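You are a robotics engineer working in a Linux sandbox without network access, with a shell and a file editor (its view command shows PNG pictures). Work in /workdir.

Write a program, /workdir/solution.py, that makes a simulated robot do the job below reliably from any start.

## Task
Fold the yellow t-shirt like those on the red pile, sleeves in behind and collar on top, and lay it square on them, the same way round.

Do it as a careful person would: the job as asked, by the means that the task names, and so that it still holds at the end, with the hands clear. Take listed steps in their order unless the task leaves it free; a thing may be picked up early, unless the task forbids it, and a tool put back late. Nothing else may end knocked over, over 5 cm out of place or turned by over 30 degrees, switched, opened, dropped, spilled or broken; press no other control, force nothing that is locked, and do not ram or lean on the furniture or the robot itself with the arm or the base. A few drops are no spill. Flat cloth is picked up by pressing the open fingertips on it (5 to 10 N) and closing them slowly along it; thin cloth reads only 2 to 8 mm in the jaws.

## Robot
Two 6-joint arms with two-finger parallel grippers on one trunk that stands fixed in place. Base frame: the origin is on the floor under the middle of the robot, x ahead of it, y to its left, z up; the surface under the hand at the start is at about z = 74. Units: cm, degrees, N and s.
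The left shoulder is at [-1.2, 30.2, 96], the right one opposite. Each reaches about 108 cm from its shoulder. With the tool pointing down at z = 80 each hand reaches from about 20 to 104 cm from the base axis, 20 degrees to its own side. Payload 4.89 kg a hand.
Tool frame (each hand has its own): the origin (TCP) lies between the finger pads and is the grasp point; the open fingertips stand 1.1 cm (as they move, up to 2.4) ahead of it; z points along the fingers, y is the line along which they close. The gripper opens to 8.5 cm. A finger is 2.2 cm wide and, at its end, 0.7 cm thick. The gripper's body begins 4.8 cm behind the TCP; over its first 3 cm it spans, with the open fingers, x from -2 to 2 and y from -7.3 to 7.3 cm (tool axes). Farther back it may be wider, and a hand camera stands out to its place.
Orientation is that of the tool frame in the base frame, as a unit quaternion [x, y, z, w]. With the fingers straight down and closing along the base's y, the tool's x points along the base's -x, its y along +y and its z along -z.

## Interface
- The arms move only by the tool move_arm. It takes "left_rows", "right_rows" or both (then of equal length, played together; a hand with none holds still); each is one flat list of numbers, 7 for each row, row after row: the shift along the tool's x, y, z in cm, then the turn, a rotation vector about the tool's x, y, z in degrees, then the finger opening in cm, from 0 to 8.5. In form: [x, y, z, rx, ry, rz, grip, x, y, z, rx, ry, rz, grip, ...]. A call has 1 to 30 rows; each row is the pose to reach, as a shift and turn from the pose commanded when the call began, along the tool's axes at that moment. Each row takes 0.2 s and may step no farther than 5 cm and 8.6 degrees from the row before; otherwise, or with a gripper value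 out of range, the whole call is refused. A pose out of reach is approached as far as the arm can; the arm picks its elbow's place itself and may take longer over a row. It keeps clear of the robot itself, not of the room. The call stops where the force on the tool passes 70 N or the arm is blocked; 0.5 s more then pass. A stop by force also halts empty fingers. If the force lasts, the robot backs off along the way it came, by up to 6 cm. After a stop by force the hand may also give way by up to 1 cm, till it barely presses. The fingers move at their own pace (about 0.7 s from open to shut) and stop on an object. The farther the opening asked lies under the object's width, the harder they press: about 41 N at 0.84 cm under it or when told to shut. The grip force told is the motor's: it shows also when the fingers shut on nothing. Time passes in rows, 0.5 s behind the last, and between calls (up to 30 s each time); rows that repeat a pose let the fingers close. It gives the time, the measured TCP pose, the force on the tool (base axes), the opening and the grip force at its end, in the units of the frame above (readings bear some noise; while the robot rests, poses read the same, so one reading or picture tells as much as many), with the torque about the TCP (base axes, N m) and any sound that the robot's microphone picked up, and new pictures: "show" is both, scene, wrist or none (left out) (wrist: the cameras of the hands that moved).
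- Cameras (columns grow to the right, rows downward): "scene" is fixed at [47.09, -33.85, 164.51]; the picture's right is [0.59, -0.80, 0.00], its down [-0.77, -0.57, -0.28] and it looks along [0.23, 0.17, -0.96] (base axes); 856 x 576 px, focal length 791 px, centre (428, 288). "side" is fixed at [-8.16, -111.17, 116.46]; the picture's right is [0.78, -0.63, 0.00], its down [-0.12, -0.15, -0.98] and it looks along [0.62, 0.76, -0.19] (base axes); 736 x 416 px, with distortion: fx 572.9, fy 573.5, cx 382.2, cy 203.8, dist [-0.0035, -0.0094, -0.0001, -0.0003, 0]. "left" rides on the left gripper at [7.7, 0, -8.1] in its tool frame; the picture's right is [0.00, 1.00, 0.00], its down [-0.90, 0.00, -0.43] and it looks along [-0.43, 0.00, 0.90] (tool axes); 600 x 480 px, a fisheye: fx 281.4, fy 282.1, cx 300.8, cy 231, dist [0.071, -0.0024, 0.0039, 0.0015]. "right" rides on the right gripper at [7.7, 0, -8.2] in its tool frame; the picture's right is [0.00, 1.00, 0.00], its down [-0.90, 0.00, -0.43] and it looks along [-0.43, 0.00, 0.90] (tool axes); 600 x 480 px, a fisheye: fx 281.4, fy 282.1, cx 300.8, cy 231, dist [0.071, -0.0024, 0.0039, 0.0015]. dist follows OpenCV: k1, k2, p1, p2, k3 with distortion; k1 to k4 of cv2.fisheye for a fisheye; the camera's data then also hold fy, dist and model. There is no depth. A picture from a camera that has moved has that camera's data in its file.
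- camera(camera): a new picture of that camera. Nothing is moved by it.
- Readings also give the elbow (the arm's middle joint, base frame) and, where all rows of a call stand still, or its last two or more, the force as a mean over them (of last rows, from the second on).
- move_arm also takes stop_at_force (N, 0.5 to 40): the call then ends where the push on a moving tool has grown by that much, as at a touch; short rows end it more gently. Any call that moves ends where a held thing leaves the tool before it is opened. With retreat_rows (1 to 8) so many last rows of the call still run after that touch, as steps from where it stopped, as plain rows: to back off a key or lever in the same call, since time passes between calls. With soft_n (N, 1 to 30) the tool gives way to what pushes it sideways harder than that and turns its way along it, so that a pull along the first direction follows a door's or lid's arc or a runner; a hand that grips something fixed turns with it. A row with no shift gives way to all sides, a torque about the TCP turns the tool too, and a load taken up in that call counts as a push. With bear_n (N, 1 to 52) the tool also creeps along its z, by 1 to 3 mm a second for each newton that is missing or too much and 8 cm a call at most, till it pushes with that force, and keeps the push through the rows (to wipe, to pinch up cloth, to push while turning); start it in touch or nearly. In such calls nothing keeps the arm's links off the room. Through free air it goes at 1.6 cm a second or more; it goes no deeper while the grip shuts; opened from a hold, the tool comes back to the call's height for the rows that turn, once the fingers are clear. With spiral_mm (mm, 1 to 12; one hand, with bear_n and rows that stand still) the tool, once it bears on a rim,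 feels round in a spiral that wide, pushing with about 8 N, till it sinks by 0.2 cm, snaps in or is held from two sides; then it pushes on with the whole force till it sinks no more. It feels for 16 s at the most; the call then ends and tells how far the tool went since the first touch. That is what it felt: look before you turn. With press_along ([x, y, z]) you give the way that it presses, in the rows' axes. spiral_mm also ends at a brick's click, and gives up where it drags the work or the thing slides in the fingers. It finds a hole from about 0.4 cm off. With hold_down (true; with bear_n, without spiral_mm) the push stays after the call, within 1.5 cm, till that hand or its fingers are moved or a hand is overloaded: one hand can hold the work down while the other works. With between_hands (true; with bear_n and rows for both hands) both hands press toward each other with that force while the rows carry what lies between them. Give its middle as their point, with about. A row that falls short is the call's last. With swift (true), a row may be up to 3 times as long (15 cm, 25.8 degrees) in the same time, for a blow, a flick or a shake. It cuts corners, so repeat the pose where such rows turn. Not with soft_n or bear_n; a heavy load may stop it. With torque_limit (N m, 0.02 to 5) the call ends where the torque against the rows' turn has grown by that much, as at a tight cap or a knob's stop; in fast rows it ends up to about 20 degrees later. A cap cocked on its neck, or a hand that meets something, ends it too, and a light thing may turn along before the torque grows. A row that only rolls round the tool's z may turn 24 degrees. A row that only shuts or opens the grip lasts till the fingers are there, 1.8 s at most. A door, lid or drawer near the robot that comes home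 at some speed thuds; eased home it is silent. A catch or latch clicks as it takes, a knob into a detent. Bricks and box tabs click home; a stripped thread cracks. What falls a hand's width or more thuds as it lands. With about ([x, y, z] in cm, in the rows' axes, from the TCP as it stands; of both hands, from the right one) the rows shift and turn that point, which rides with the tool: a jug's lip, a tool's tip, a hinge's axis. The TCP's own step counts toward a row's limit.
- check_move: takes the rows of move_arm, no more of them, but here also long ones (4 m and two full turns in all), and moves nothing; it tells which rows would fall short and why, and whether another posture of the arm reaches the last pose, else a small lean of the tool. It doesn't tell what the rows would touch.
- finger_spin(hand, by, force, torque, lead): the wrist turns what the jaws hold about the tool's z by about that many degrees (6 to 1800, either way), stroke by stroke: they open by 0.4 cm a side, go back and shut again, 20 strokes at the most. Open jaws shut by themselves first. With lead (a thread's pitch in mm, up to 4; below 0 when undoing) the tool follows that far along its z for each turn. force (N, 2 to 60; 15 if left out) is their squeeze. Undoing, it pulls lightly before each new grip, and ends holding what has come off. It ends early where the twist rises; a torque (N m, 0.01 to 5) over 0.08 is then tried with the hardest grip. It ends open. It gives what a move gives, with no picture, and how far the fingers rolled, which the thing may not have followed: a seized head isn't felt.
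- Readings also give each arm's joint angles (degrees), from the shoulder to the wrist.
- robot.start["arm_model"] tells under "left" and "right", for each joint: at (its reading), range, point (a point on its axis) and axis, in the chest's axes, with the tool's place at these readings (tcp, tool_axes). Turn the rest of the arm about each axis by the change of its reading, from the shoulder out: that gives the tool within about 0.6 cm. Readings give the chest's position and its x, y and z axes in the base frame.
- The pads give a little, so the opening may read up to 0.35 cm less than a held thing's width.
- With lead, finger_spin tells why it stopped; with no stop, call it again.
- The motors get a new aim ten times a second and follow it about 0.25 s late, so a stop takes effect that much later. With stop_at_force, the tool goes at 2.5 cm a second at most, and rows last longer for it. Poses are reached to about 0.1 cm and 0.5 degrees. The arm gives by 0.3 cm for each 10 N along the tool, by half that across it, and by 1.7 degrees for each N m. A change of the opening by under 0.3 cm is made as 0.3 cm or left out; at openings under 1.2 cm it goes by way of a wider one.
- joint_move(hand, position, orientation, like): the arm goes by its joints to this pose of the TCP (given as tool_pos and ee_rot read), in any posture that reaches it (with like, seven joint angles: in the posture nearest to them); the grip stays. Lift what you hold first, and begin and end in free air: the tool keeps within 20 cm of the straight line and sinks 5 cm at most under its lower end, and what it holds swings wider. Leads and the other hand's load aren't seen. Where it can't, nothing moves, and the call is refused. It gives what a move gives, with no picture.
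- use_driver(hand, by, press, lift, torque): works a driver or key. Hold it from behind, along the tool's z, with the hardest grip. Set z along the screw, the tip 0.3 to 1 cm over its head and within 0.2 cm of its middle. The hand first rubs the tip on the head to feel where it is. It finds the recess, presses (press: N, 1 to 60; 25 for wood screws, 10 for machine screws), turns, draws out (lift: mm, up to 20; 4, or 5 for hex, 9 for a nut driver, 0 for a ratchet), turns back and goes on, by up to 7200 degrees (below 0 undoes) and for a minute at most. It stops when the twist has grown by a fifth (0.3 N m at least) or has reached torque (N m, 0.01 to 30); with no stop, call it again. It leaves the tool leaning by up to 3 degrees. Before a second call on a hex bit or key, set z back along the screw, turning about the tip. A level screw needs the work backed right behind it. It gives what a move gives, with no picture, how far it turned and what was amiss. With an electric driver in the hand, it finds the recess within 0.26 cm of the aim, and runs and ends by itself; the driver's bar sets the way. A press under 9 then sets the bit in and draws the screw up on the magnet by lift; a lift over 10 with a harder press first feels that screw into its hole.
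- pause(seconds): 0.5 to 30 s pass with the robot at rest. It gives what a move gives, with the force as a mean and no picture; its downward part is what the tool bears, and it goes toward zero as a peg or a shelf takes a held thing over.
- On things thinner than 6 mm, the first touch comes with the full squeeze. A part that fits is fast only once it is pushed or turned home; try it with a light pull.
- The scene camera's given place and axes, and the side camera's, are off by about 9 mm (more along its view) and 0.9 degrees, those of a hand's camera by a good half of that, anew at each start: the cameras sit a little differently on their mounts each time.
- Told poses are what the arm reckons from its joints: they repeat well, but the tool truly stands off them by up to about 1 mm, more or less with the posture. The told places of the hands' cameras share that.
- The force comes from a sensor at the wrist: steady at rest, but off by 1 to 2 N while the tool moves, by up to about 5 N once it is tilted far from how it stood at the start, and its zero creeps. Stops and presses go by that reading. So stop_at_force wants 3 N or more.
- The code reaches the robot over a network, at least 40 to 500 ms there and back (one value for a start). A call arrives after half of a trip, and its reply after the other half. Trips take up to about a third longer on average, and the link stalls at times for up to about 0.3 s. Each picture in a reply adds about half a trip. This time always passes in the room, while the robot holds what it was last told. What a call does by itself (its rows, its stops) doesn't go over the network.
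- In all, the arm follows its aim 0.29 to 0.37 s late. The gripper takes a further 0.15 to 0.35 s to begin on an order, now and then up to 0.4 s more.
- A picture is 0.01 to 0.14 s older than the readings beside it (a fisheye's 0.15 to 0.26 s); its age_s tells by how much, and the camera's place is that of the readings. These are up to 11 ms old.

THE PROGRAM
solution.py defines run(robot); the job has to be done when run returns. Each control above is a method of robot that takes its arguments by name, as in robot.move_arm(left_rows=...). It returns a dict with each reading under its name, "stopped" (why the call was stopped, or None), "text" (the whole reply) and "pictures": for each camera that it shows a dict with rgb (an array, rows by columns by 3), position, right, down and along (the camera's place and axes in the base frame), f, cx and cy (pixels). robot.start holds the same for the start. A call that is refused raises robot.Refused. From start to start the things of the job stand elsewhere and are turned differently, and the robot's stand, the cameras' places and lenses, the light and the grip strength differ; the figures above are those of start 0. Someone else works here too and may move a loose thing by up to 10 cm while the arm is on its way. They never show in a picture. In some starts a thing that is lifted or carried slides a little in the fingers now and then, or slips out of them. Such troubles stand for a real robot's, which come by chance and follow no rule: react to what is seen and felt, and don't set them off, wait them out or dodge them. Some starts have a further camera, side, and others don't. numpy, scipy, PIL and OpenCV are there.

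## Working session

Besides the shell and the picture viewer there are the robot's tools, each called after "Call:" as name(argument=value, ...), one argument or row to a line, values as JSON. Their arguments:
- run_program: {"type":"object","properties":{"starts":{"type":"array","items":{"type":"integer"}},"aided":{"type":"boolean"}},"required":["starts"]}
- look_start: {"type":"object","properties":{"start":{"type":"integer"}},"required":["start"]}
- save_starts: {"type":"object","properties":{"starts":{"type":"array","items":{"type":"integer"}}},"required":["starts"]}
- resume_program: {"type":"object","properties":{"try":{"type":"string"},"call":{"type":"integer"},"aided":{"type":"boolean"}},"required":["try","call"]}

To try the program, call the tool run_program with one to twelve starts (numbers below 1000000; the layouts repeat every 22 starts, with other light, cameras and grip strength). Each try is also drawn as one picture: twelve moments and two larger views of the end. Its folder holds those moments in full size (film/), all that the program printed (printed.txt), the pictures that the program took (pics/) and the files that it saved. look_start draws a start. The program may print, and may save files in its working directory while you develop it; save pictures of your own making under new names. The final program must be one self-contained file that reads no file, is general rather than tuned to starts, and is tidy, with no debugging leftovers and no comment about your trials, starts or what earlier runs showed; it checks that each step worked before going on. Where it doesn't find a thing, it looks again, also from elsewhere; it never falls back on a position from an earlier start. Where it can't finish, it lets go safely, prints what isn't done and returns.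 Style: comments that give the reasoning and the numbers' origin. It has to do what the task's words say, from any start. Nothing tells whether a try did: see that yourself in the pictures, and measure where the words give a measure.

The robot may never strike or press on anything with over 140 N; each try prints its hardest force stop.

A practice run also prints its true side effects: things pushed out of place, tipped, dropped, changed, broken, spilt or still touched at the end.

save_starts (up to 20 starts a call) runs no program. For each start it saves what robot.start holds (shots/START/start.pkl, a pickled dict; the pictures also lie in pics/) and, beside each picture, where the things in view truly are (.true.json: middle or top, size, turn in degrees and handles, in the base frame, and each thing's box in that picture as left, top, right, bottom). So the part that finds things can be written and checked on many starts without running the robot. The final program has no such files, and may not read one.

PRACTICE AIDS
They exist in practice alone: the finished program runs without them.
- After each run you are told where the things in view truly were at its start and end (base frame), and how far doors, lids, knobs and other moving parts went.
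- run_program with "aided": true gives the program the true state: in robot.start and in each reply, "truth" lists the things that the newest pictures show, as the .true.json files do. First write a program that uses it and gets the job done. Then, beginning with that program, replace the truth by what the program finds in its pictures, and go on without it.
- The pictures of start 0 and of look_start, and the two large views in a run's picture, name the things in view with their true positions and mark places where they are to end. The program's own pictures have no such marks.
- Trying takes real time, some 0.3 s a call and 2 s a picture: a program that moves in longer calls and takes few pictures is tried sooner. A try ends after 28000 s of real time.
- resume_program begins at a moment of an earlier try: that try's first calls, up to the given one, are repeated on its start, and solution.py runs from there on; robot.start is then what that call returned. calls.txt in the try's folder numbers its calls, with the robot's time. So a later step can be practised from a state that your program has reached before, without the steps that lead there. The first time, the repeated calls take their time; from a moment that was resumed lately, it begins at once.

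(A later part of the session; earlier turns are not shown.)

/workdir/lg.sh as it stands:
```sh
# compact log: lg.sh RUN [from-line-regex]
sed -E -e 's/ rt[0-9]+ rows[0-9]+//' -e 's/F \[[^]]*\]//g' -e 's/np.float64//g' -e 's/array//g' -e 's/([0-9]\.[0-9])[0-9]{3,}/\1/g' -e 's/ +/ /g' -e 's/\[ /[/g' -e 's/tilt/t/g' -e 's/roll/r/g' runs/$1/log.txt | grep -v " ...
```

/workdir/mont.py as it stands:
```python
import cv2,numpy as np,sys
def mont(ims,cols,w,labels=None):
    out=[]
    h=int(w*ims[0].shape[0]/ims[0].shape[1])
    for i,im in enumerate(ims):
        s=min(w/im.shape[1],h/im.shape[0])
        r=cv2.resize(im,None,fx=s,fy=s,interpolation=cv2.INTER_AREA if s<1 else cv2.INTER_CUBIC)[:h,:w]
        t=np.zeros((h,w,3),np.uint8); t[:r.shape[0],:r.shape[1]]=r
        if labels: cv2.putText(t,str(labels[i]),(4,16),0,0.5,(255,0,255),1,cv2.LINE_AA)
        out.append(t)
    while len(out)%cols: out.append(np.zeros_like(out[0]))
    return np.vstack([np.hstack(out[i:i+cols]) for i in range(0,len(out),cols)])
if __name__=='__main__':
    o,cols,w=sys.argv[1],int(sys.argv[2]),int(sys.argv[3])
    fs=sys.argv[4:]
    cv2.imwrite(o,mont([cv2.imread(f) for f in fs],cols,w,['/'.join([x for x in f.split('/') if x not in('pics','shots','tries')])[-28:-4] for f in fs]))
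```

View /workdir/v/a.png

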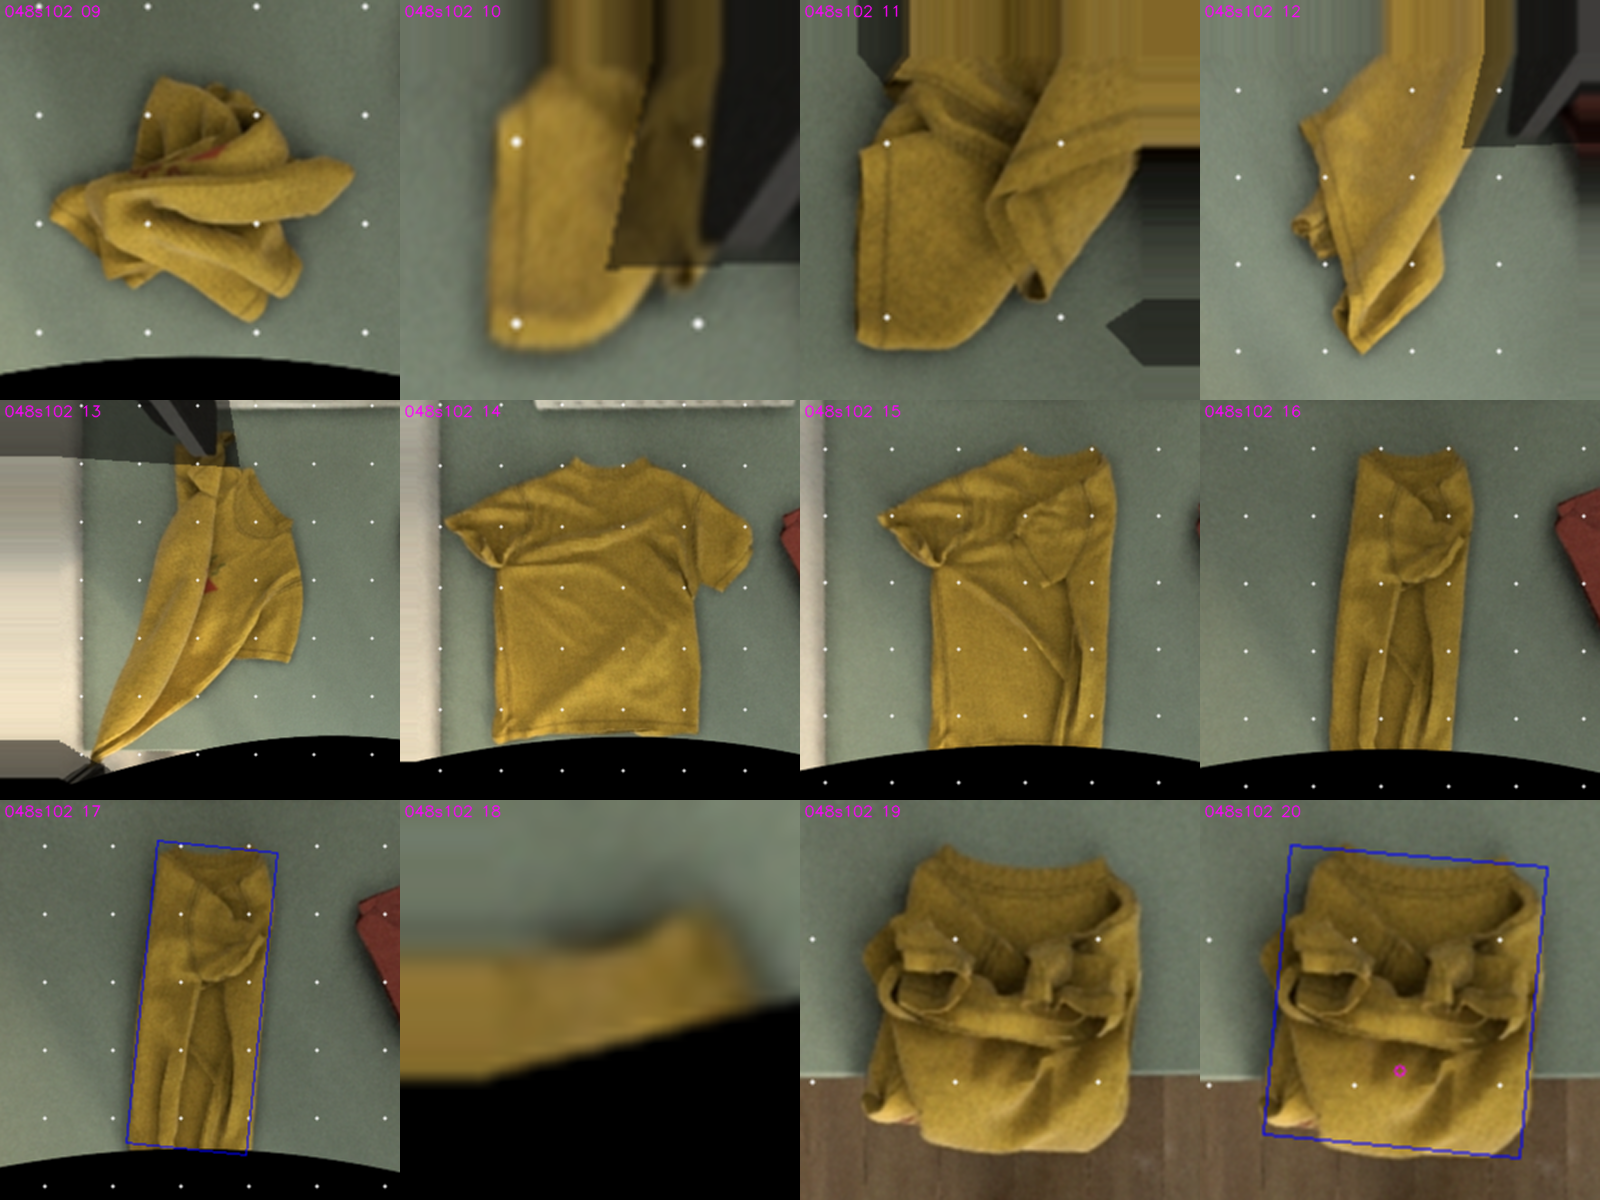

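```bash
cd /workdir && for r in runs/03[5-9]_* runs/04[0-7]_*; do if grep -q '^fold' $r/log.txt 2>/dev/null; then echo == $r; sh lg.sh ${r#runs/} 150 | grep -E '^(layout|strip|packet|final)' ; fi; done | head -150
```

```text
== runs/038_start44
layout [6.6 -13. ] 51.2 5.9 {-1: (28.9), 1: (28.6)} {-1: (10.3), 1: (14.0)} False 352.28
layout [26.7 4. ] 88.7 0.6 {-1: (1.4), 1: (0.6)} {-1: (26.1), 1: (25.7)} False 1728.08
layout [32.9 3.6] 87.3 {-1: (0.5)} {-1: (25.6)} {'left': (11.8), 'right': (12.4)} {'left': (9.3), 'right': (10.8)}
strip [34.1 26.7] 88.4 21.3 48.2 0.7 -1.8
packet [33.7 6.7] 87.9 22.0 22.2 0.5 edge 0.1 3.8 18.3
final [0.6 -0. -1.7 1.5] 0.5 -0.2 1.5
== runs/038_start45
layout [15.8 -14.8] 58.1 5.6 {-1: (28.6), 1: (28.4)} {-1: (10.8), 1: (13.8)} False 356.6
layout [28.7 5.7] 91.8 0.4 {-1: (1.5), 1: (1.1)} {-1: (27.0), 1: (26.3)} False 1766.4
layout [34.2 5.8] 89.5 {-1: (0.8)} {-1: (26.0)} {'left': (12.6), 'right': (12.7)} {'left': (9.5), 'right': (11.0)}
strip [35.5 29.1] 93.8 21.7 47.8 1.4 -2.3
packet [35.9 7.8] 92.7 23.3 21.9 0.7 edge 0.4 2.9 19.0
final [-0.4 0.1 -2.5 1.1] 0.0 -0.9 -10.7
== runs/038_start46
layout [14.2 -10. ] 62.4 4.0 {-1: (28.5), 1: (29.3)} {-1: (11.7), 1: (11.3)} False 335.16
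layout [25.5 2.7] 87.0 0.5 {-1: (1.6), 1: (2.2)} {-1: (25.4), 1: (25.5)} False 1616.12
layout [32.6 1.3] 85.6 {-1: (0.8)} {-1: (25.5)} {'left': (10.0), 'right': (9.9)} {'left': (8.9), 'right': (10.4)}
strip [34.2 25. ] 89.9 18.1 46.3 1.8 -1.3
packet [34.7 7.1] 87.9 19.1 21.9 1.0 edge 0.3 3.3 18.4
final [-0.8 0.1 -1.4 1.8] -0.6 0.4 -0.8
== runs/042_start49
layout [51.4 -10.8] 122.4 3.7 {-1: (28.0), 1: (27.9)} {-1: (11.0), 1: (10.0)} False 341.04
layout [26.5 2.8] 87.5 0.6 {-1: (2.3), 1: (3.3)} {-1: (25.6), 1: (25.2)} False 1568.92
layout [33.5 2.1] 85.5 {-1: (0.8)} {-1: (26.1)} {'left': (9.4), 'right': (8.7)} {'left': (9.2), 'right': (9.8)}
strip [35.5 25.5] 84.3 18.0 46.7 1.3 -1.9
packet [33.7 6.9] 85.0 18.8 21.9 0.3 edge 0.1 4.6 17.2
final [-1.1 -0.2 0.8 0.7] -1.3 1.4 1.1
== runs/042_start50
layout [18.4 -16.5] 64.9 4.7 {-1: (28.9), 1: (29.4)} {-1: (10.7), 1: (12.7)} False 344.32
layout [27.4 3.6] 88.0 0.7 {-1: (1.0), 1: (0.4)} {-1: (26.4), 1: (25.6)} False 1717.4
layout [34.7 2.9] 88.4 {-1: (0.6)} {-1: (25.8)} {'left': (9.3), 'right': (9.4)} {'left': (9.1), 'right': (9.7)}
strip [35. 26.2] 88.0 18.4 47.5 0.7 -1.4
packet [34.5 6.6] 87.0 19.3 19.7 1.0 edge 0.5 4.2 15.4
final [-0.8 -0.2 -1.8 1. ] -0.8 -0.8 -3.6
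== runs/042_start67
layout [13.2 -14.3] 56.5 5.7 {-1: (29.0), 1: (28.9)} {-1: (10.4), 1: (13.4)} False 343.92
layout [26.9 2.7] 88.5 0.7 {-1: (1.7), 1: (2.2)} {-1: (25.6), 1: (25.3)} False 1610.52
layout [34.1 1.9] 88.7 {-1: (0.4)} {-1: (25.6)} {'left': (9.6), 'right': (9.9)} {'left': (9.2), 'right': (9.8)}
strip [33.8 25.4] 88.0 18.8 47.1 0.8 -1.8
packet [33.8 7.3] 86.6 18.8 21.2 0.8 edge 0.6 4.4 16.8
final [-1.5 -0.8 -1. 2.7] -2.3 1.7 2.5
== runs/042_start70
layout [27.7 -13. ] 76.4 4.1 {-1: (26.6), 1: (30.0)} {-1: (13.5), 1: (9.4)} False 352.6
layout [26.6 2.5] 88.0 0.7 {-1: (2.1), 1: (2.9)} {-1: (24.5), 1: (25.0)} False 1578.2
layout [34. 1.8] 87.0 {-1: (0.9)} {-1: (24.8)} {'left': (9.0), 'right': (9.1)} {'left': (9.3), 'right': (9.9)}
strip [33.9 25.3] 86.3 19.0 47.3 0.5 -1.9
packet [32.5 6.9] 85.8 19.0 20.6 0.6 edge 0.7 4.6 15.9
final [-1.5 -0.6 -1.3 1.6] -2.0 0.2 -0.0
```

```bash
cd /workdir && python3 - <<'EOF'
import glob,cv2
for r in ('048_start101','048_start103','048_start102','048_start100'):
    print(r,[(i,cv2.imread(f).shape[:2]) for i,f in enumerate(sorted(glob.glob(f'runs/{r}/top*.png'))) if cv2.imread(f).shape[:2]==(360,520)])
EOF
```

```text
048_start101 [(6, (360, 520)), (12, (360, 520)), (15, (360, 520)), (18, (360, 520)), (22, (360, 520)), (26, (360, 520)), (31, (360, 520)), (35, (360, 520)), (39, (360, 520)), (43, (360, 520))]
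048_start103 [(6, (360, 520)), (12, (360, 520)), (16, (360, 520)), (20, (360, 520)), (24, (360, 520)), (27, (360, 520)), (28, (360, 520)), (33, (360, 520)), (34, (360, 520)), (37, (360, 520)), (40, (360, 520)), (43, (360, 520)), (46, (360, 520)), (49, (360, 520))]
048_start102 [(6, (360, 520)), (7, (360, 520)), (8, (360, 520)), (12, (360, 520)), (13, (360, 520)), (14, (360, 520)), (15, (360, 520)), (16, (360, 520)), (22, (360, 520)), (24, (360, 520)), (25, (360, 520)), (30, (360, 520)), (34, (360, 520)), (38, (360, 520)), (42, (360, 520))]
048_start100 [(6, (360, 520)), (7, (360, 520)), (8, (360, 520)), (13, (360, 520)), (20, (360, 520)), (24, (360, 520)), (25, (360, 520)), (32, (360, 520)), (35, (360, 520)), (36, (360, 520)), (37, (360, 520))]
```

```bash
cd /workdir && python3 - <<'EOF'
import glob,cv2
from mont import mont
L=[('101',15,'CC'),('101',22,'CC'),('101',35,'CC'),('102',42,'CC'),('103',16,'CC'),('100',20,'CC'),('101',43,'HC'),('103',24,'HC'),('103',33,'CH'),('102',30,'CH'),('101',39,'CH'),('103',20,'NH')]
ims=[cv2.resize(cv2.imread(sorted(glob.glob(f'runs/048_start{r}/top*.png'))[i])[20:,:300],(400,453),interpolation=cv2.INTER_CUBIC) for r,i,n in L]
cv2.imwrite('v/a.png',mont(ims,4,400,[f'{r} {i} {n}' for r,i,n in L]))
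EOF
```

```text
(no output)
```

View /workdir/v/a.png

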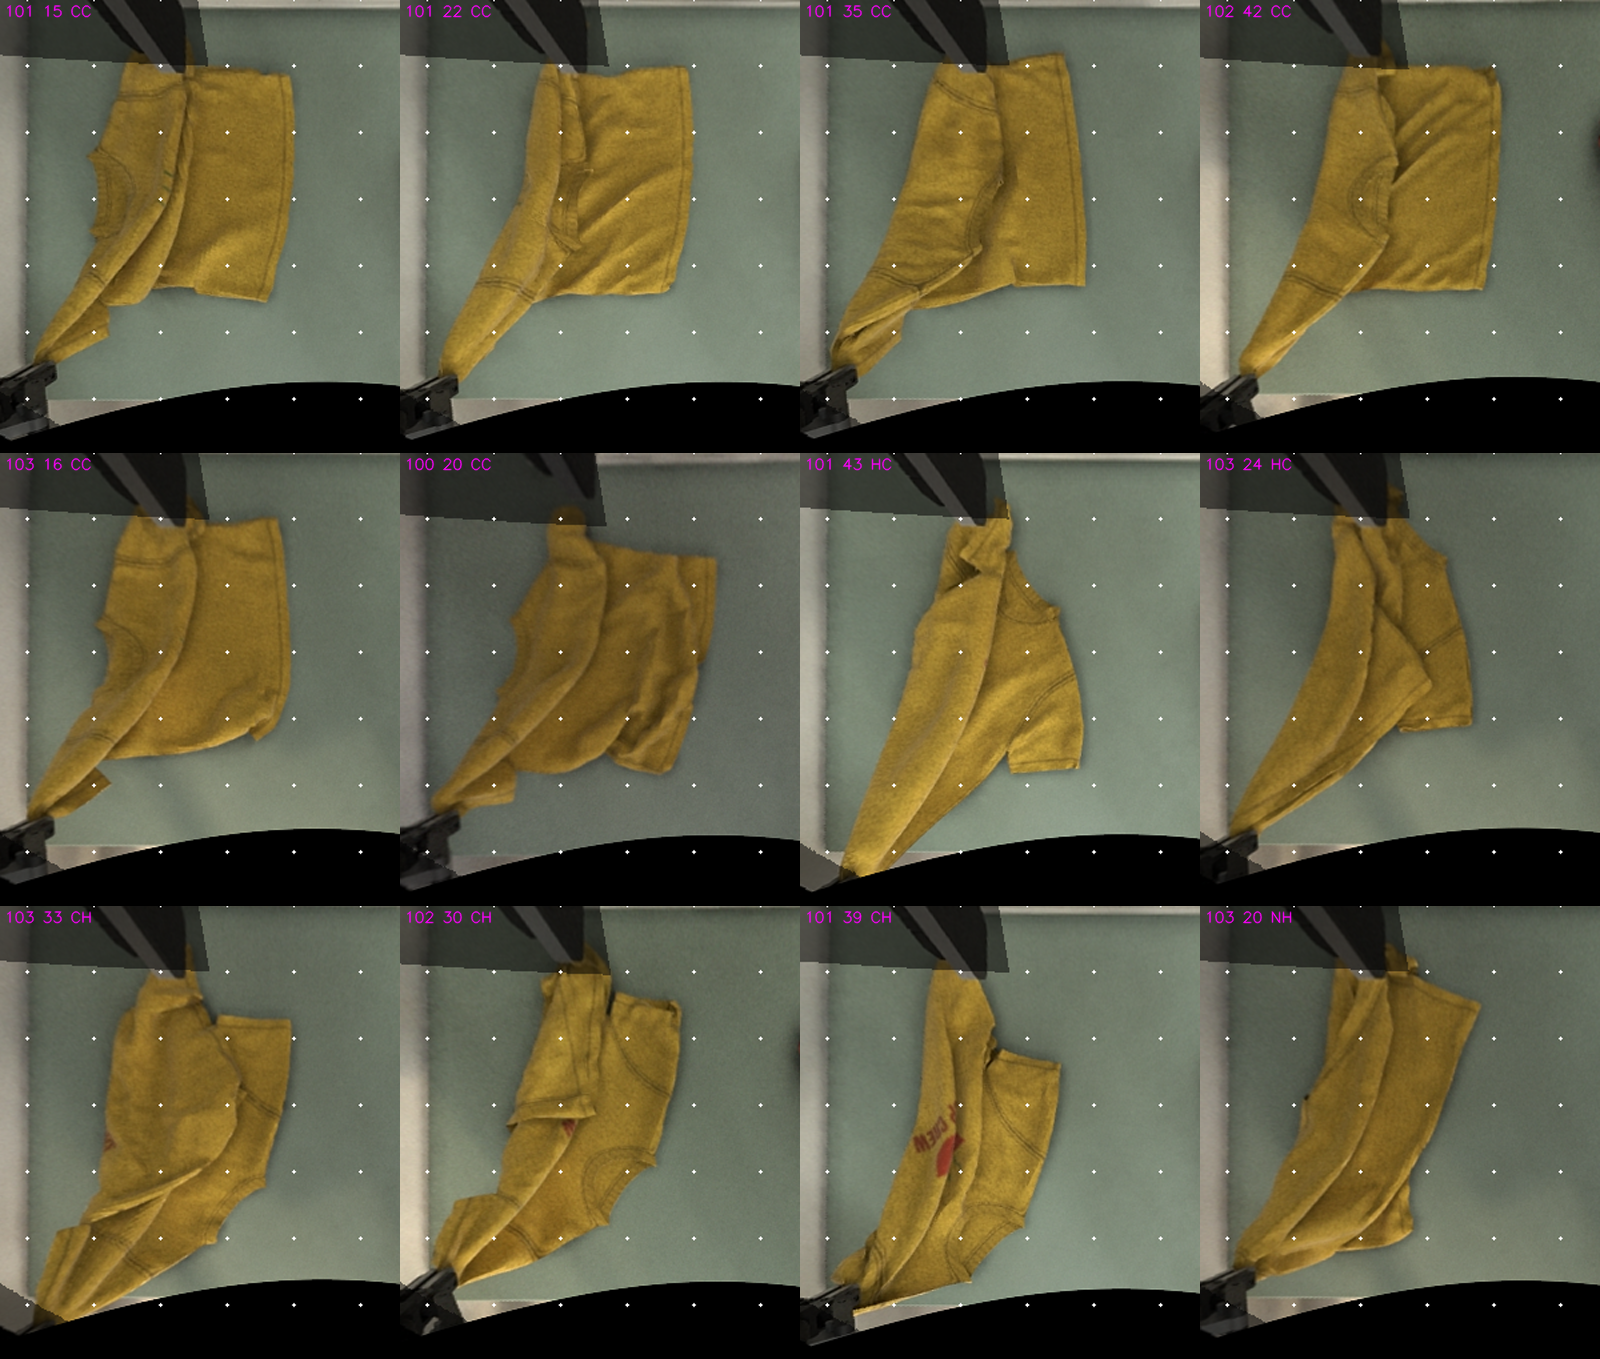

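```bash
cd /workdir && for r in runs/0[2-4]*; do [ -f $r/log.txt ] && grep -q '^third' $r/log.txt && [ ${r:5:3} != 048 ] && echo $r $(sh lg.sh ${r#runs/} 190 | grep -E '^(trail|third)' | head -4); done 2>/dev/null | cut -c1-330; bash -c 'for r in runs/0[2-4]*; do [ -f $r/log.txt ] && grep -q "^third" $r/log.txt && echo $r $(sh lg.sh ${r#runs/} 170 | grep -E "^(trail|third)" | head -3); done' | cut -c1-300
```

```text
runs/020_start25 trail [30.5 8. ] [-0.5 -0.9] 84.2 54.6 third [38.3 14.1] [0.7 -0.8] 76.6 16.8
runs/020_start27 trail [32.8 22.9] [-0.8 -0.6] 79.9 41.3 trail [47.5 3.8] [0.4 -0.9] 75.6 53.7 third [39.7 39.1] [0.8 0.6] 76.7 41.4 trail [23.3 18.3] [-0.9 -0.5] 82.9 50.4
runs/020_start32 trail [26.2 10.7] [-0.6 -0.8] 83.2 54.5 third [38.6 13.1] [0.7 -0.7] 74.5 16.0
runs/030_start32 trail [24.6 15.1] [-0.9 -0.5] 83.4 53.0 third [42. 37.2] [0.8 0.5] 87.5 40.0 trail [22.6 14.4] [-0.8 -0.7] 81.2 54.4 third [37.6 13.3] [0.6 -0.8] 79.3 15.6
runs/038_start44 trail [31.8 7.2] [-0.5 -0.9] 70.0 55.4 third [37.9 14.6] [0.7 -0.7] 80.5 16.9
runs/038_start45 trail [34.2 7. ] [-0.4 -0.9] 74.9 54.8 third [36.6 13.9] [0.7 -0.8] 70.8 16.3
runs/038_start46 trail [33.2 9.6] [-0.4 -0.9] 75.0 53.4 third [39.3 13.1] [0.8 -0.7] 77.3 15.8
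runs/038_start48 trail [41.1 17.2] [-0.3 -1. ] 75.9 43.9 trail [30.5 20.1] [-0.4 -0.9] 51.9 45.5 trail [32.5 15.5] [-0.3 -1. ] 77.0 48.2 trail [30.7 15.2] [0.1 -1. ] 80.7 49.2
runs/042_start49 trail [27.6 8.6] [-0.7 -0.7] 77.0 54.7 third [39.1 14. ] [0.7 -0.7] 76.6 16.7
runs/042_start50 trail [28.1 8.6] [-0.5 -0.9] 82.0 54.5 third [36.3 14.4] [0.6 -0.8] 72.8 16.4
runs/042_start67 trail [28.6 9.3] [-0.6 -0.8] 86.3 53.7 third [38.1 12.4] [0.7 -0.8] 74.3 15.1
runs/042_start70 trail [27.4 8.9] [-0.7 -0.7] 84.5 54.4 third [37.4 12.4] [0.6 -0.8] 74.6 14.9
runs/047_start67 trail [44.7 32. ] [0.3 -0.9] 111.1 28.4 trail [34.8 24.9] [0.1 -1. ] 69.6 38.0 trail [32.1 19.5] [-0.3 -1. ] 79.3 43.6 trail [25.2 23.1] [-0.6 -0.8] 65.1 44.8
runs/020_start25 trail [30.5 8. ] [-0.5 -0.9] 84.2 54.6 third [38.3 14.1] [0.7 -0.8] 76.6 16.8
runs/020_start27 trail [32.8 22.9] [-0.8 -0.6] 79.9 41.3 trail [47.5 3.8] [0.4 -0.9] 75.6 53.7 third [39.7 39.1] [0.8 0.6] 76.7 41.4
runs/020_start32 trail [26.2 10.7] [-0.6 -0.8] 83.2 54.5 third [38.6 13.1] [0.7 -0.7] 74.5 16.0
runs/030_start32 trail [24.6 15.1] [-0.9 -0.5] 83.4 53.0 third [42. 37.2] [0.8 0.5] 87.5 40.0 trail [22.6 14.4] [-0.8 -0.7] 81.2 54.4
runs/038_start44 trail [31.8 7.2] [-0.5 -0.9] 70.0 55.4 third [37.9 14.6] [0.7 -0.7] 80.5 16.9
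runs/038_start45 trail [34.2 7. ] [-0.4 -0.9] 74.9 54.8 third [36.6 13.9] [0.7 -0.8] 70.8 16.3
runs/038_start46 trail [33.2 9.6] [-0.4 -0.9] 75.0 53.4 third [39.3 13.1] [0.8 -0.7] 77.3 15.8
runs/038_start48 trail [41.1 17.2] [-0.3 -1. ] 75.9 43.9 trail [30.5 20.1] [-0.4 -0.9] 51.9 45.5 trail [32.5 15.5] [-0.3 -1. ] 77.0 48.2
runs/042_start49 trail [27.6 8.6] [-0.7 -0.7] 77.0 54.7 third [39.1 14. ] [0.7 -0.7] 76.6 16.7
runs/042_start50 trail [28.1 8.6] [-0.5 -0.9] 82.0 54.5 third [36.3 14.4] [0.6 -0.8] 72.8 16.4
runs/042_start67 trail [28.6 9.3] [-0.6 -0.8] 86.3 53.7 third [38.1 12.4] [0.7 -0.8] 74.3 15.1
runs/042_start70 trail [27.4 8.9] [-0.7 -0.7] 84.5 54.4 third [37.4 12.4] [0.6 -0.8] 74.6 14.9
runs/047_start67 trail [44.7 32. ] [0.3 -0.9] 111.1 28.4 trail [34.8 24.9] [0.1 -1. ] 69.6 38.0 trail [32.1 19.5] [-0.3 -1. ] 79.3 43.6
runs/048_start100 trail [45.9 36.6] [0.1 -1. ] 137.7 24.7 trail [31.2 26.2] [-0.6 -0.8] 78.6 38.9 trail [23.5 14.3] [-0.7 -0.7] 73.8 38.2
runs/048_start101 trail [27. 30.9] [-0.8 -0.7] 63.4 38.3 trail [17.6 17.1] [-0.9 -0.5] 81.2 39.7 third [(([32.5, 20.7]), 60, ([14.1, 14.4])), (([27.5, 27.4]), 41, ([8. , 20.2])), (([26. , 49.9]), 103, ([2.6, 42.1])), (([17.5, 50.4]), 96, ([-5.8, 41.1])), (([3.8, 1.6]
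runs/048_start102 trail [38.8 29.2] [-0.7 -0.7] 72.1 33.0 trail [34.1 9.9] [-0.1 -1. ] 84.9 50.8 third [(([35.6, 16.3]), 72, ([17.3, 15.6])), (([36. , 40.1]), 46, ([13.4, 39.1])), (([29.2, 48.9]), 54, ([5.3, 46.6])), (([16.5, 49.6]), 92, ([-7.4, 45.1])), (([2.2, -1.
runs/048_start103 trail [35.7 23.9] [-0.1 -1. ] 54.2 38.3 trail [25. 11.9] [-0.8 -0.6] 50.3 38.9 third [(([28.5, 17.2]), 56, ([11. , 10.3])), (([26.5, 23.1]), 41, ([8. , 15.7])), (([28.8, 49.9]), 93, ([5.6, 42.5])), (([18.3, 49.6]), 89, ([-4.7, 40.4])), (([8.3, 3.1])
```

```bash
cd /workdir && grep -A22 'def trail' old/src_046/e_spread.py; for r in 048_start103 048_start102 042_start49 042_start50; do echo $r; grep -B4 '^trail' runs/$r/log.txt | sed -E 's/ rt[0-9]+ rows[0-9]+//; s/F \[[^]]*\]//g; s/ l \[[^r]*roll[^r]* r / r /' | cut -c1-140 | grep -v '^--' | tail -15; done
```

```text
    def trail(self):
        """Hang the shirt from the right hand and draw it out; returns the trailing corner and its distance."""
        here = self.tips("right")[:2]
        # The corner ends within the left hand's reach, and the shirt passes to the left of the pile.
        start, way = np.array([24.0, 3.5]), heading(60)
        middle = np.array([32.0, 18.0])   # should the shirt slip, it falls well inside the table
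        high = self.DIAGONAL + 8
        self.run(self.go(right=[self.pose("right", here, 12, self.front("right")),
                                self.pose("right", (here + middle) / 2, 40, heading(150)),
                                self.pose("right", middle, high - 3, heading(150)),
                                self.pose("right", start, high, heading(150))], ease=6))
        # The hand goes aside faster than down, so the lower end trails from its first touch and can't bunch up.
        self.run(self.go(right=[self.pose("right", start + 3 * way, high - 6, heading(150)),
                                self.pose("right", start + 21 * way, 43, heading(150)),
                                self.pose("right", start + 42 * way, 26, heading(120)),
                                self.pose("right", start + (self.DIAGONAL + 4) * way, 15)],
                         left=[self.parked(), self.parked(), self.pose("left", start + (7, -12), 28),
                               self.pose("left", start + (6, 2), 24)], ease=3).wait(1), look=True)
        view = self.view("left", start + 15 * way, 28)
        ring = view.outline(view.shirt())
        tip = min(find_tips(ring), key=lambda t: t.place @ way)
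        length = norm(self.tips("right") - at(tip.place, 0))
        log("trail", tip.place, tip.out, tip.turn, length)  # DEV
048_start103
t281.1 r [23.7  3.7 62.5] tilt8 roll7 w0.33  
   truth [23.4  6.4 25.8] [26.1 -0.6  9.3] [19.6 12.2 13.2] [24.2  3.5 62.9] [27.6  4.2 38. ] 0.11 138.3
t286.6 r [53.2 54.7 15. ] tilt0 roll-9 w0.35  
   truth [37.9 28.5  1.2] [37.6 11.8  0.4] [28.5 26.3  0.1] [53.3 54.1 15.6] [48.2 40.9  0.2] 0.37 90.8
trail [37.9 12.1] [-0.4 -0.9] 79.80952712766035 47.72991535115779
t336.1 r [24.   4.  62.4] tilt8 roll9 w0.35  
   truth [26.9  6.6 31.6] [24.1  3.8 62.8] [18.1  9.5 26.8] [20.1 -4.1  8.8] [21.4 14.3 16. ] 0.13 138.3
t341.6 r [53.6 54.5 15. ] tilt0 roll-9 w0.35  
   truth [43.5 31.8  3.1] [53.5 54.5 15.5] [37.7 38.   0.3] [22.6 16.6  0.2] [34.4 28.5  0.4] 0.33 90.8
trail [22.4 17.3] [-0.9 -0.4] 96.0349119596528 50.83393742508709
t350.0 r [24.   3.6 59.9] tilt3 roll7 w0.35  
   truth [26.1  5.4 29.1] [24.2  3.5 60.3] [17.8  7.1 24. ] [16.  -7.4  7.2] [21.6 11.3 13.4] 0.13 135.6
t355.1 r [51.8 51.7 14.9] tilt0 roll-10 w0.35  
   truth [43.1 28.7  2.8] [51.8 51.7 15.3] [38.2 34.8  0.1] [20.9 13.7  0.3] [33.3 27.3  0.2] 0.35 90.6
trail [20.6 14.2] [-0.9 -0.4] 92.32887155612194 50.985744991308
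048_start102
t471.9 r [24.   3.5 54.1] tilt12 roll5 w0.40  
   truth [22.1  4.3 52.4] [26.  -0.9 28.4] [10.1  9.1  5.4] [24.5  9.6 16.5] [24.9  6.2  9. ] 0.09 129.9
t477.0 r [49.1 46.7 15. ] tilt0 roll-20 w0.40  
   truth [47.9 47.8 13.5] [48.6 28.5  1.1] [13.8 18.7  0.1] [36.2 30.   0.1] [29.9 16.   0.2] 0.34 90.7
trail [26.5 11.3] [ 0.1 -1. ] 55.81861066958258 44.5397667286929
t514.7 r [23.6  3.7 62.8] tilt23 roll5 w0.40  
   truth [26.9  0.8 26.7] [21.4  9.7  9.4] [15.8 -1.3 13.6] [24.2  3.2 63.1] [24.9  3.2 37.9] 0.11 138.5
t520.4 r [53.3 54.5 15.1] tilt3 roll-15 w0.36  
   truth [43.3 35.7  0.8] [29.6 22.8  0.2] [29.  17.2  0.7] [53.3 54.1 15.7] [48.  36.7  0.8] 0.3 90.5
trail [28.8 17.3] [-0.4 -0.9] 84.04639826477465 47.05090547170735
t529.5 r [24.   3.5 56.3] tilt14 roll5 w0.36  
   truth [26.3  0.8 20.2] [21.9  6.4  3. ] [16.1 -0.4  6.5] [24.6  3.2 56.8] [27.   1.9 31.5] 0.11 131.9
t534.6 r [50.  48.6 15. ] tilt0 roll-18 w0.36  
   truth [39.7 33.   1. ] [26.8 16.1  0.3] [26.1 10.8  0.5] [49.9 48.2 15.7] [45.1 30.7  0.5] 0.34 90.4
trail [26.  10.7] [-0.4 -0.9] 86.02914121104394 47.26073732334325
042_start49
t63.1 r [23.9  3.5 62.6] tilt17 roll5 w0.36  
   truth [29.2 -0.  24. ] [21.5  3.6  7.8] [31.3  1.6 12.6] [23.7  3.8 64.3] [23.5  9.7 37.8] 0.14 138.3
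t68.7 r [53.7 54.4 15. ] tilt0 roll-12 w0.36  
   truth [42.9 24.7  1.2] [27.2  9.2  0.2] [38.1 16.1  0.1] [53.7 55.  16.6] [43.8 42.1  0.2] 0.34 90.8
trail [27.6  8.6] [-0.7 -0.7] 77.0298928172739 54.74720831531731
042_start50
t59.1 r [23.9  3.7 62.6] tilt14 roll5 w0.36  
   truth [28.7  0.8 24.3] [23.6 -1.3  8. ] [25.5  9.6 12.6] [22.9  4.2 63.5] [23.2  3.4 35.9] 0.12 138.6
t64.4 r [53.3 54.5 15. ] tilt0 roll-12 w0.36  
   truth [42.4 22.4  1.6] [27.6  8.2  0.1] [31.7 22.  -0. ] [53.3 55.7 15.6] [42.8 35.3  1.7] 0.36 90.8
trail [28.1  8.6] [-0.5 -0.9] 82.03272848602133 54.506750905501164
```

```bash
cd /workdir && for r in 048_start102 042_start49 042_start50 042_start67 042_start70; do echo $r; grep -A6 '^fold' runs/$r/log.txt | sed -E 's/ rt[0-9]+ rows[0-9]+//; s/F \[[^]]*\]//g; s/array|np.float64//g; s/ +/ /g' | cut -c1-150 | grep -E '^(t[0-9]| truth)' | head -12; done
```

```text
048_start102
t168.8 l [35.5 5.1 0.8] tilt3 roll-9 w0.40 r [31.8 38.3 0.8] tilt0 roll-35 w0.32 
 truth [35.4 3.2 0.7] [18.2 4.5 0.8] [ 9.6 38.8 1.5] [32.5 37.8 0.4] [34.3 49.3 0.2] 0.67 78.3
t171.9 l [30.2 5.3 8.8] tilt5 roll-12 w2.52 r [26.4 38.5 8.7] tilt2 roll-38 w2.52 
 truth [36.2 3.3 0.7] [18.5 4.1 0.8] [ 9.6 38.8 1.5] [28.7 38. 2.3] [34.4 49.3 0.2] 0.67 78.3
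t175.6 l [ 36.1 -26. 26.1] tilt0 roll-8 w8.51 r [35. 25.8 50.2] tilt12 roll-36 w8.51 
 truth [36.2 3.3 0.7] [18.5 4.1 0.8] [ 9.6 38.8 1.5] [28.7 38. 2.3] [34.4 49.3 0.2] 0.67 78.3
t190.4 l [27.4 6. 0.8] tilt5 roll5 w0.36 r [35. 37.8 1. ] tilt0 roll5 w0.36 
 truth [35.3 2.7 0.8] [28.6 4.1 1.8] [35. 38. 1.5] [31.7 37.1 0.9] [34.3 49.2 0.2] 0.46 77.9
t194.3 l [32.8 5.7 8.8] tilt6 roll8 w2.48 r [40.4 37.5 8.8] tilt0 roll8 w2.45 
 truth [35. 2.6 0.9] [29.9 3.3 1.1] [41. 36.2 2.2] [31.6 37. 1.1] [34.5 49.3 0.2] 0.46 77.8
t197.8 l [ 35.9 -26.1 26. ] tilt0 roll-8 w8.51 r [35.1 26. 50.2] tilt11 roll-36 w8.51 
 truth [35. 2.6 0.9] [29.9 3.3 1.1] [41. 36.2 2.2] [31.6 37. 1.1] [34.5 49.3 0.2] 0.46 77.8
042_start49
t121.5 l [37.8 3.9 0.8] tilt0 roll-3 w0.36 r [32.7 36.3 0.7] tilt0 roll-34 w0.36 
 truth [37.7 2.2 0.7] [18.6 4.2 0.7] [10.9 39.2 1.7] [33.5 37.2 0.4] [36.7 48.7 0.2] 0.68 77.8
t124.3 l [32.4 4.1 8.7] tilt0 roll-7 w2.49 r [27.4 36.5 8.6] tilt0 roll-37 w2.44 
 truth [38.4 2.2 0.8] [18.9 3.9 0.8] [11. 39.1 1.6] [32.2 37.2 2. ] [36.9 48.7 0.2] 0.69 76.8
t127.6 l [ 36. -26.1 25.9] tilt0 roll-3 w8.51 r [35.2 26.1 50. ] tilt0 roll-34 w8.51 
 truth [38.4 2.2 0.8] [18.9 3.9 0.8] [11. 39.1 1.6] [32.2 37.2 2. ] [36.9 48.7 0.2] 0.69 76.8
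t141.2 l [31.2 4.9 0.9] tilt0 roll0 w0.39 r [39.4 37.3 0.7] tilt0 roll-31 w0.28 
 truth [37.8 2. 0.8] [31.9 2.4 2. ] [39.4 37.4 0.7] [34.2 36. 0.9] [36.7 48.6 0.2] 0.47 77.3
t144.9 l [36.6 4.5 8.8] tilt0 roll3 w2.52 r [44.8 36.9 8.5] tilt0 roll-27 w2.49 
 truth [37.5 2.1 0.9] [33.2 2.8 1.1] [42.5 36.9 1.5] [36.7 35.8 1.1] [37.6 48.6 0.2] 0.48 77.3
t148.2 l [ 36. -26. 26.] tilt0 roll-4 w8.51 r [34.9 26. 49.9] tilt0 roll-35 w8.51 
 truth [37.5 2.1 0.9] [33.2 2.8 1.1] [42.5 36.9 1.5] [36.7 35.8 1.1] [37.6 48.6 0.2] 0.48 77.3
042_start50
t123.8 l [38.5 4.9 0.8] tilt0 roll-2 w0.36 r [32.8 37.9 0.8] tilt0 roll-33 w0.33 
 truth [38.5 2.7 0.6] [18. 2.6 0.9] [10.5 38.7 0.8] [33.8 38. 0.3] [36.3 49. 0.1] 0.72 76.9
t127.4 l [33.1 5.1 8.8] tilt0 roll-5 w2.48 r [27.4 38.1 8.6] tilt0 roll-36 w2.51 
 truth [37.3 3.1 1.7] [18. 2.6 0.8] [10.5 38.6 0.7] [32.3 38.1 1.7] [35.1 49.1 0.1] 0.71 76.7
t130.4 l [ 35.9 -26. 26. ] tilt0 roll-3 w8.51 r [35.2 26. 50. ] tilt0 roll-34 w8.51 
 truth [37.3 3.1 1.7] [18. 2.6 0.8] [10.5 38.6 0.7] [32.3 38.1 1.7] [35.1 49.1 0.1] 0.71 76.7
t143.5 l [31.8 4.3 0.7] tilt0 roll-6 w0.26 r [39.3 37.3 1. ] tilt0 roll-27 w0.26 
 truth [36.4 2.9 1.7] [31.5 2.3 1.1] [39.3 38. 1.6] [33.2 37.7 0.7] [35.1 49.2 0.1] 0.49 76.9
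t146.2 l [37.3 4.2 8.6] tilt0 roll-2 w2.48 r [44.7 37.2 8.9] tilt0 roll-24 w2.48 
 truth [35.9 2.8 1.7] [32.5 2.3 1.8] [40.5 38.3 1.1] [33.2 37.7 0.8] [35.1 49.1 0.1] 0.5 76.8
t149.3 l [ 35.9 -25.9 26. ] tilt0 roll-3 w8.51 r [35. 26. 50.] tilt0 roll-34 w8.51 
 truth [35.9 2.8 1.7] [32.5 2.3 1.8] [40.5 38.3 1.1] [33.2 37.7 0.8] [35.1 49.1 0.1] 0.5 76.8
042_start67
t127.0 l [38.2 4. 0.8] tilt0 roll-1 w0.29 r [32.4 36.9 0.7] tilt0 roll-32 w0.32 
 truth [38.1 2.5 1.6] [18.8 2. 0.8] [ 9.7 37.8 1.6] [33.6 37.6 0.9] [35.1 48.5 0.2] 0.69 77.5
t130.7 l [32.7 4.2 8.6] tilt0 roll-5 w2.48 r [27.1 37. 8.6] tilt0 roll-36 w2.52 
 truth [37.6 2.3 1. ] [18.8 2. 0.8] [ 9.7 37.8 1.7] [31.9 37.5 2.3] [35.1 48.5 0.2] 0.69 76.9
t134.0 l [ 36.1 -26. 26. ] tilt0 roll-2 w8.47 r [35. 26. 50.] tilt0 roll-34 w8.52 
 truth [37.6 2.3 1. ] [18.8 2. 0.8] [ 9.7 37.8 1.7] [31.9 37.5 2.3] [35.1 48.5 0.2] 0.69 76.9
t147.4 l [30.6 3.6 0.8] tilt0 roll-6 w0.40 r [38.6 36.4 0.8] tilt0 roll-28 w0.32 
 truth [37.2 2. 1.1] [30.6 2. 2.6] [38.6 36. 0.5] [34.3 36.9 0.9] [34.5 48.5 0.2] 0.48 77.0
t150.3 l [36. 3.5 8.6] tilt0 roll-2 w2.48 r [44. 36.3 8.7] tilt0 roll-24 w2.52 
 truth [37.3 2. 1.1] [32.5 1.9 1.6] [39.8 36. 1. ] [34. 36.8 1.3] [34.3 48.6 0.2] 0.49 77.0
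t153.6 l [ 36. -26. 26.] tilt0 roll-2 w8.52 r [35.1 26. 50. ] tilt0 roll-34 w8.52 
 truth [37.3 2. 1.1] [32.5 1.9 1.6] [39.8 36. 1. ] [34. 36.8 1.3] [34.3 48.6 0.2] 0.49 77.0
042_start70
t117.7 l [38.1 3.8 0.9] tilt0 roll-2 w0.24 r [32.9 37. 0.7] tilt0 roll-33 w0.32 
 truth [38. 1.8 0.8] [19.5 3. 0.2] [11.8 39.1 2.5] [32.9 35.9 0.5] [36.3 48. 0.2] 0.66 78.1
t120.3 l [32.6 4. 8.7] tilt0 roll-6 w2.52 r [27.5 37.2 8.6] tilt0 roll-36 w2.52 
 truth [37. 2.3 0.8] [19.6 3. 0.2] [11.8 39.1 2.5] [29.2 36.6 2. ] [36.4 48. 0.2] 0.67 78.1
t123.5 l [ 36. -26. 26.1] tilt0 roll-3 w8.52 r [34.8 25.9 50. ] tilt0 roll-34 w8.52 
 truth [37. 2.3 0.8] [19.6 3. 0.2] [11.8 39.1 2.5] [29.2 36.6 2. ] [36.4 48. 0.2] 0.67 78.1
t137.0 l [28.9 3.9 1. ] tilt0 roll-9 w0.36 r [37.7 36.5 0.8] tilt0 roll-30 w0.32 
 truth [36.3 2.1 0.8] [28.9 2.8 1.2] [37.6 36. 2.8] [30.4 35.9 2.1] [35.1 47.9 0.2] 0.47 78.1
t139.8 l [34.3 3.7 8.9] tilt0 roll-5 w2.48 r [43.2 36.3 8.7] tilt0 roll-27 w2.52 
 truth [35.9 1.9 0.8] [29.1 2.9 1.2] [40.4 33.9 2. ] [30.7 36.1 2.1] [35.2 48. 0.2] 0.48 77.9
t143.0 l [ 35.9 -26. 25.9] tilt0 roll-3 w8.52 r [35.1 25.9 50.1] tilt0 roll-34 w8.52 
 truth [35.9 1.9 0.8] [29.1 2.9 1.2] [40.4 33.9 2. ] [30.7 36.1 2.1] [35.2 48. 0.2] 0.48 77.9
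```

```bash
cd /workdir && for r in 038_start44 038_start45 038_start46; do echo $r; grep -A4 '^fold' runs/$r/log.txt | sed -E 's/ rt[0-9]+ rows[0-9]+//; s/F \[[^]]*\]//g; s/array|np.float64//g; s/ +/ /g' | cut -c1-150 | grep -E '^(t[0-9]| truth)' | head -8; done; grep -n 'release(' runs/038_start44/solution.py; python3 - <<'EOF'
import glob,cv2
for r in ('038_start44','038_start46','042_start49','042_start70'):
    print(r,[i for i,f in enumerate(sorted(glob.glob(f'runs/{r}/top*.png'))) if cv2.imread(f).shape[:2]==(360,520)])
EOF
```

```text
038_start44
t113.1 l [41.1 5.2 0.7] tilt0 roll0 w0.35 r [35.5 37.9 0.7] tilt0 roll-30 w0.32 
 truth [41. 3.7 1.7] [17.3 3.4 0.8] [ 9.8 39.7 1.3] [36.8 37.8 0.7] [35.4 49.7 0.3] 0.74 76.7
t116.6 l [35.7 5.4 8.7] tilt0 roll-3 w2.49 r [30.1 37.9 8.5] tilt0 roll-33 w2.52 
 truth [39.9 3.7 1.2] [17.3 3.4 0.8] [ 9.8 39.7 1.3] [35.4 37.7 1.9] [35.4 49.7 0.3] 0.74 76.6
t133.2 l [30.5 4.6 0.7] tilt0 roll2 w0.32 r [36.1 37.4 0.9] tilt0 roll-30 w0.23 
 truth [39.7 3.4 1.2] [30.5 3.8 2.4] [35.9 37.4 1.2] [35.7 37.5 0.5] [34.7 49.9 0.3] 0.55 77.8
t136.9 l [35.9 4.5 8.5] tilt0 roll5 w2.52 r [41.5 37.2 8.7] tilt0 roll-27 w2.44 
 truth [39.2 3.2 1.2] [32.2 3.6 1. ] [38.1 36.7 1.8] [35. 37.4 1.3] [34.3 49.9 0.3] 0.54 77.2
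038_start45
t117.5 l [43.3 7.7 0.8] tilt2 roll3 w0.24 r [35.2 40.5 0.7] tilt0 roll-28 w0.28 
 truth [43.5 6. 1.1] [18.7 4.9 0.8] [ 9.8 40.3 1. ] [35.3 40.7 0.5] [35. 51.8 0.3] 0.76 77.3
t120.2 l [38. 7.6 8.7] tilt3 roll0 w2.56 r [29.8 40.3 8.5] tilt0 roll-31 w2.48 
 truth [42.9 6.5 1.9] [18.7 4.9 0.8] [10.1 40.4 1. ] [34.2 41.1 1.6] [35.3 51.8 0.3] 0.77 77.3
t137.3 l [32.4 6.8 0.6] tilt0 roll-6 w0.40 r [36.2 39.8 0.9] tilt0 roll-29 w0.24 
 truth [41.5 6.1 1.6] [31.8 4.7 1.4] [36.3 40.2 0.6] [34.4 40.9 0.7] [34.8 51.7 0.3] 0.55 77.9
t139.8 l [37.8 6.8 8.6] tilt0 roll-2 w2.48 r [41.7 39.8 8.9] tilt0 roll-25 w2.52 
 truth [41.3 6.1 1.3] [32.9 4.6 1.9] [36. 40. 1.3] [33.8 40.9 0.8] [34.3 51.7 0.3] 0.55 77.5
038_start46
t112.0 l [39.1 3.6 0.8] tilt0 roll-5 w0.41 r [34.6 37. 0.8] tilt0 roll-35 w0.36 
 truth [39.1 2.1 0.7] [16.9 2.8 0.7] [10.4 39.1 2.1] [35. 38.2 0.5] [35.9 48.3 0.2] 0.71 77.2
t115.8 l [33.7 3.9 8.6] tilt0 roll-9 w2.48 r [29.1 37.3 8.6] tilt0 roll-39 w2.48 
 truth [37.5 2.3 1.8] [17.3 2.2 0.7] [10.5 39. 2. ] [32.4 38.2 2. ] [35.9 48.3 0.2] 0.72 77.2
t132.7 l [30. 3.1 1. ] tilt0 roll-2 w0.36 r [35.5 35.6 1. ] tilt0 roll-26 w0.27 
 truth [36.9 2. 1.7] [30.1 1.5 2. ] [35.5 36.3 1.1] [33. 37.6 1.8] [34.7 48.1 0.2] 0.48 77.9
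t135.7 l [35.4 2.8 8.8] tilt0 roll0 w2.48 r [40.9 35.1 8.9] tilt0 roll-23 w2.48 
 truth [36.9 2. 1.7] [30.6 1.1 2.7] [38.5 35.1 1.8] [32.7 37.8 1.6] [34.7 48.1 0.2] 0.48 77.6
819:    def release(self, *hands, sweep=np.zeros(2), **rises):
831:        self.release(*others)
839:            self.release(hand)
905:                self.release("right")
916:            self.release("left")
1002:        self.release("left", "right")
1067:        self.release("left", "right", sweep=-4.5 * out, right=1.3)
1104:        self.release("left", "right", sweep=3 * axis)
038_start44 [4, 8, 9, 10, 11, 12]
038_start46 [4, 8, 9, 10, 11, 12]
042_start49 [6, 10, 11, 12, 13, 14]
042_start70 [6, 10, 11, 12, 13, 14]
```

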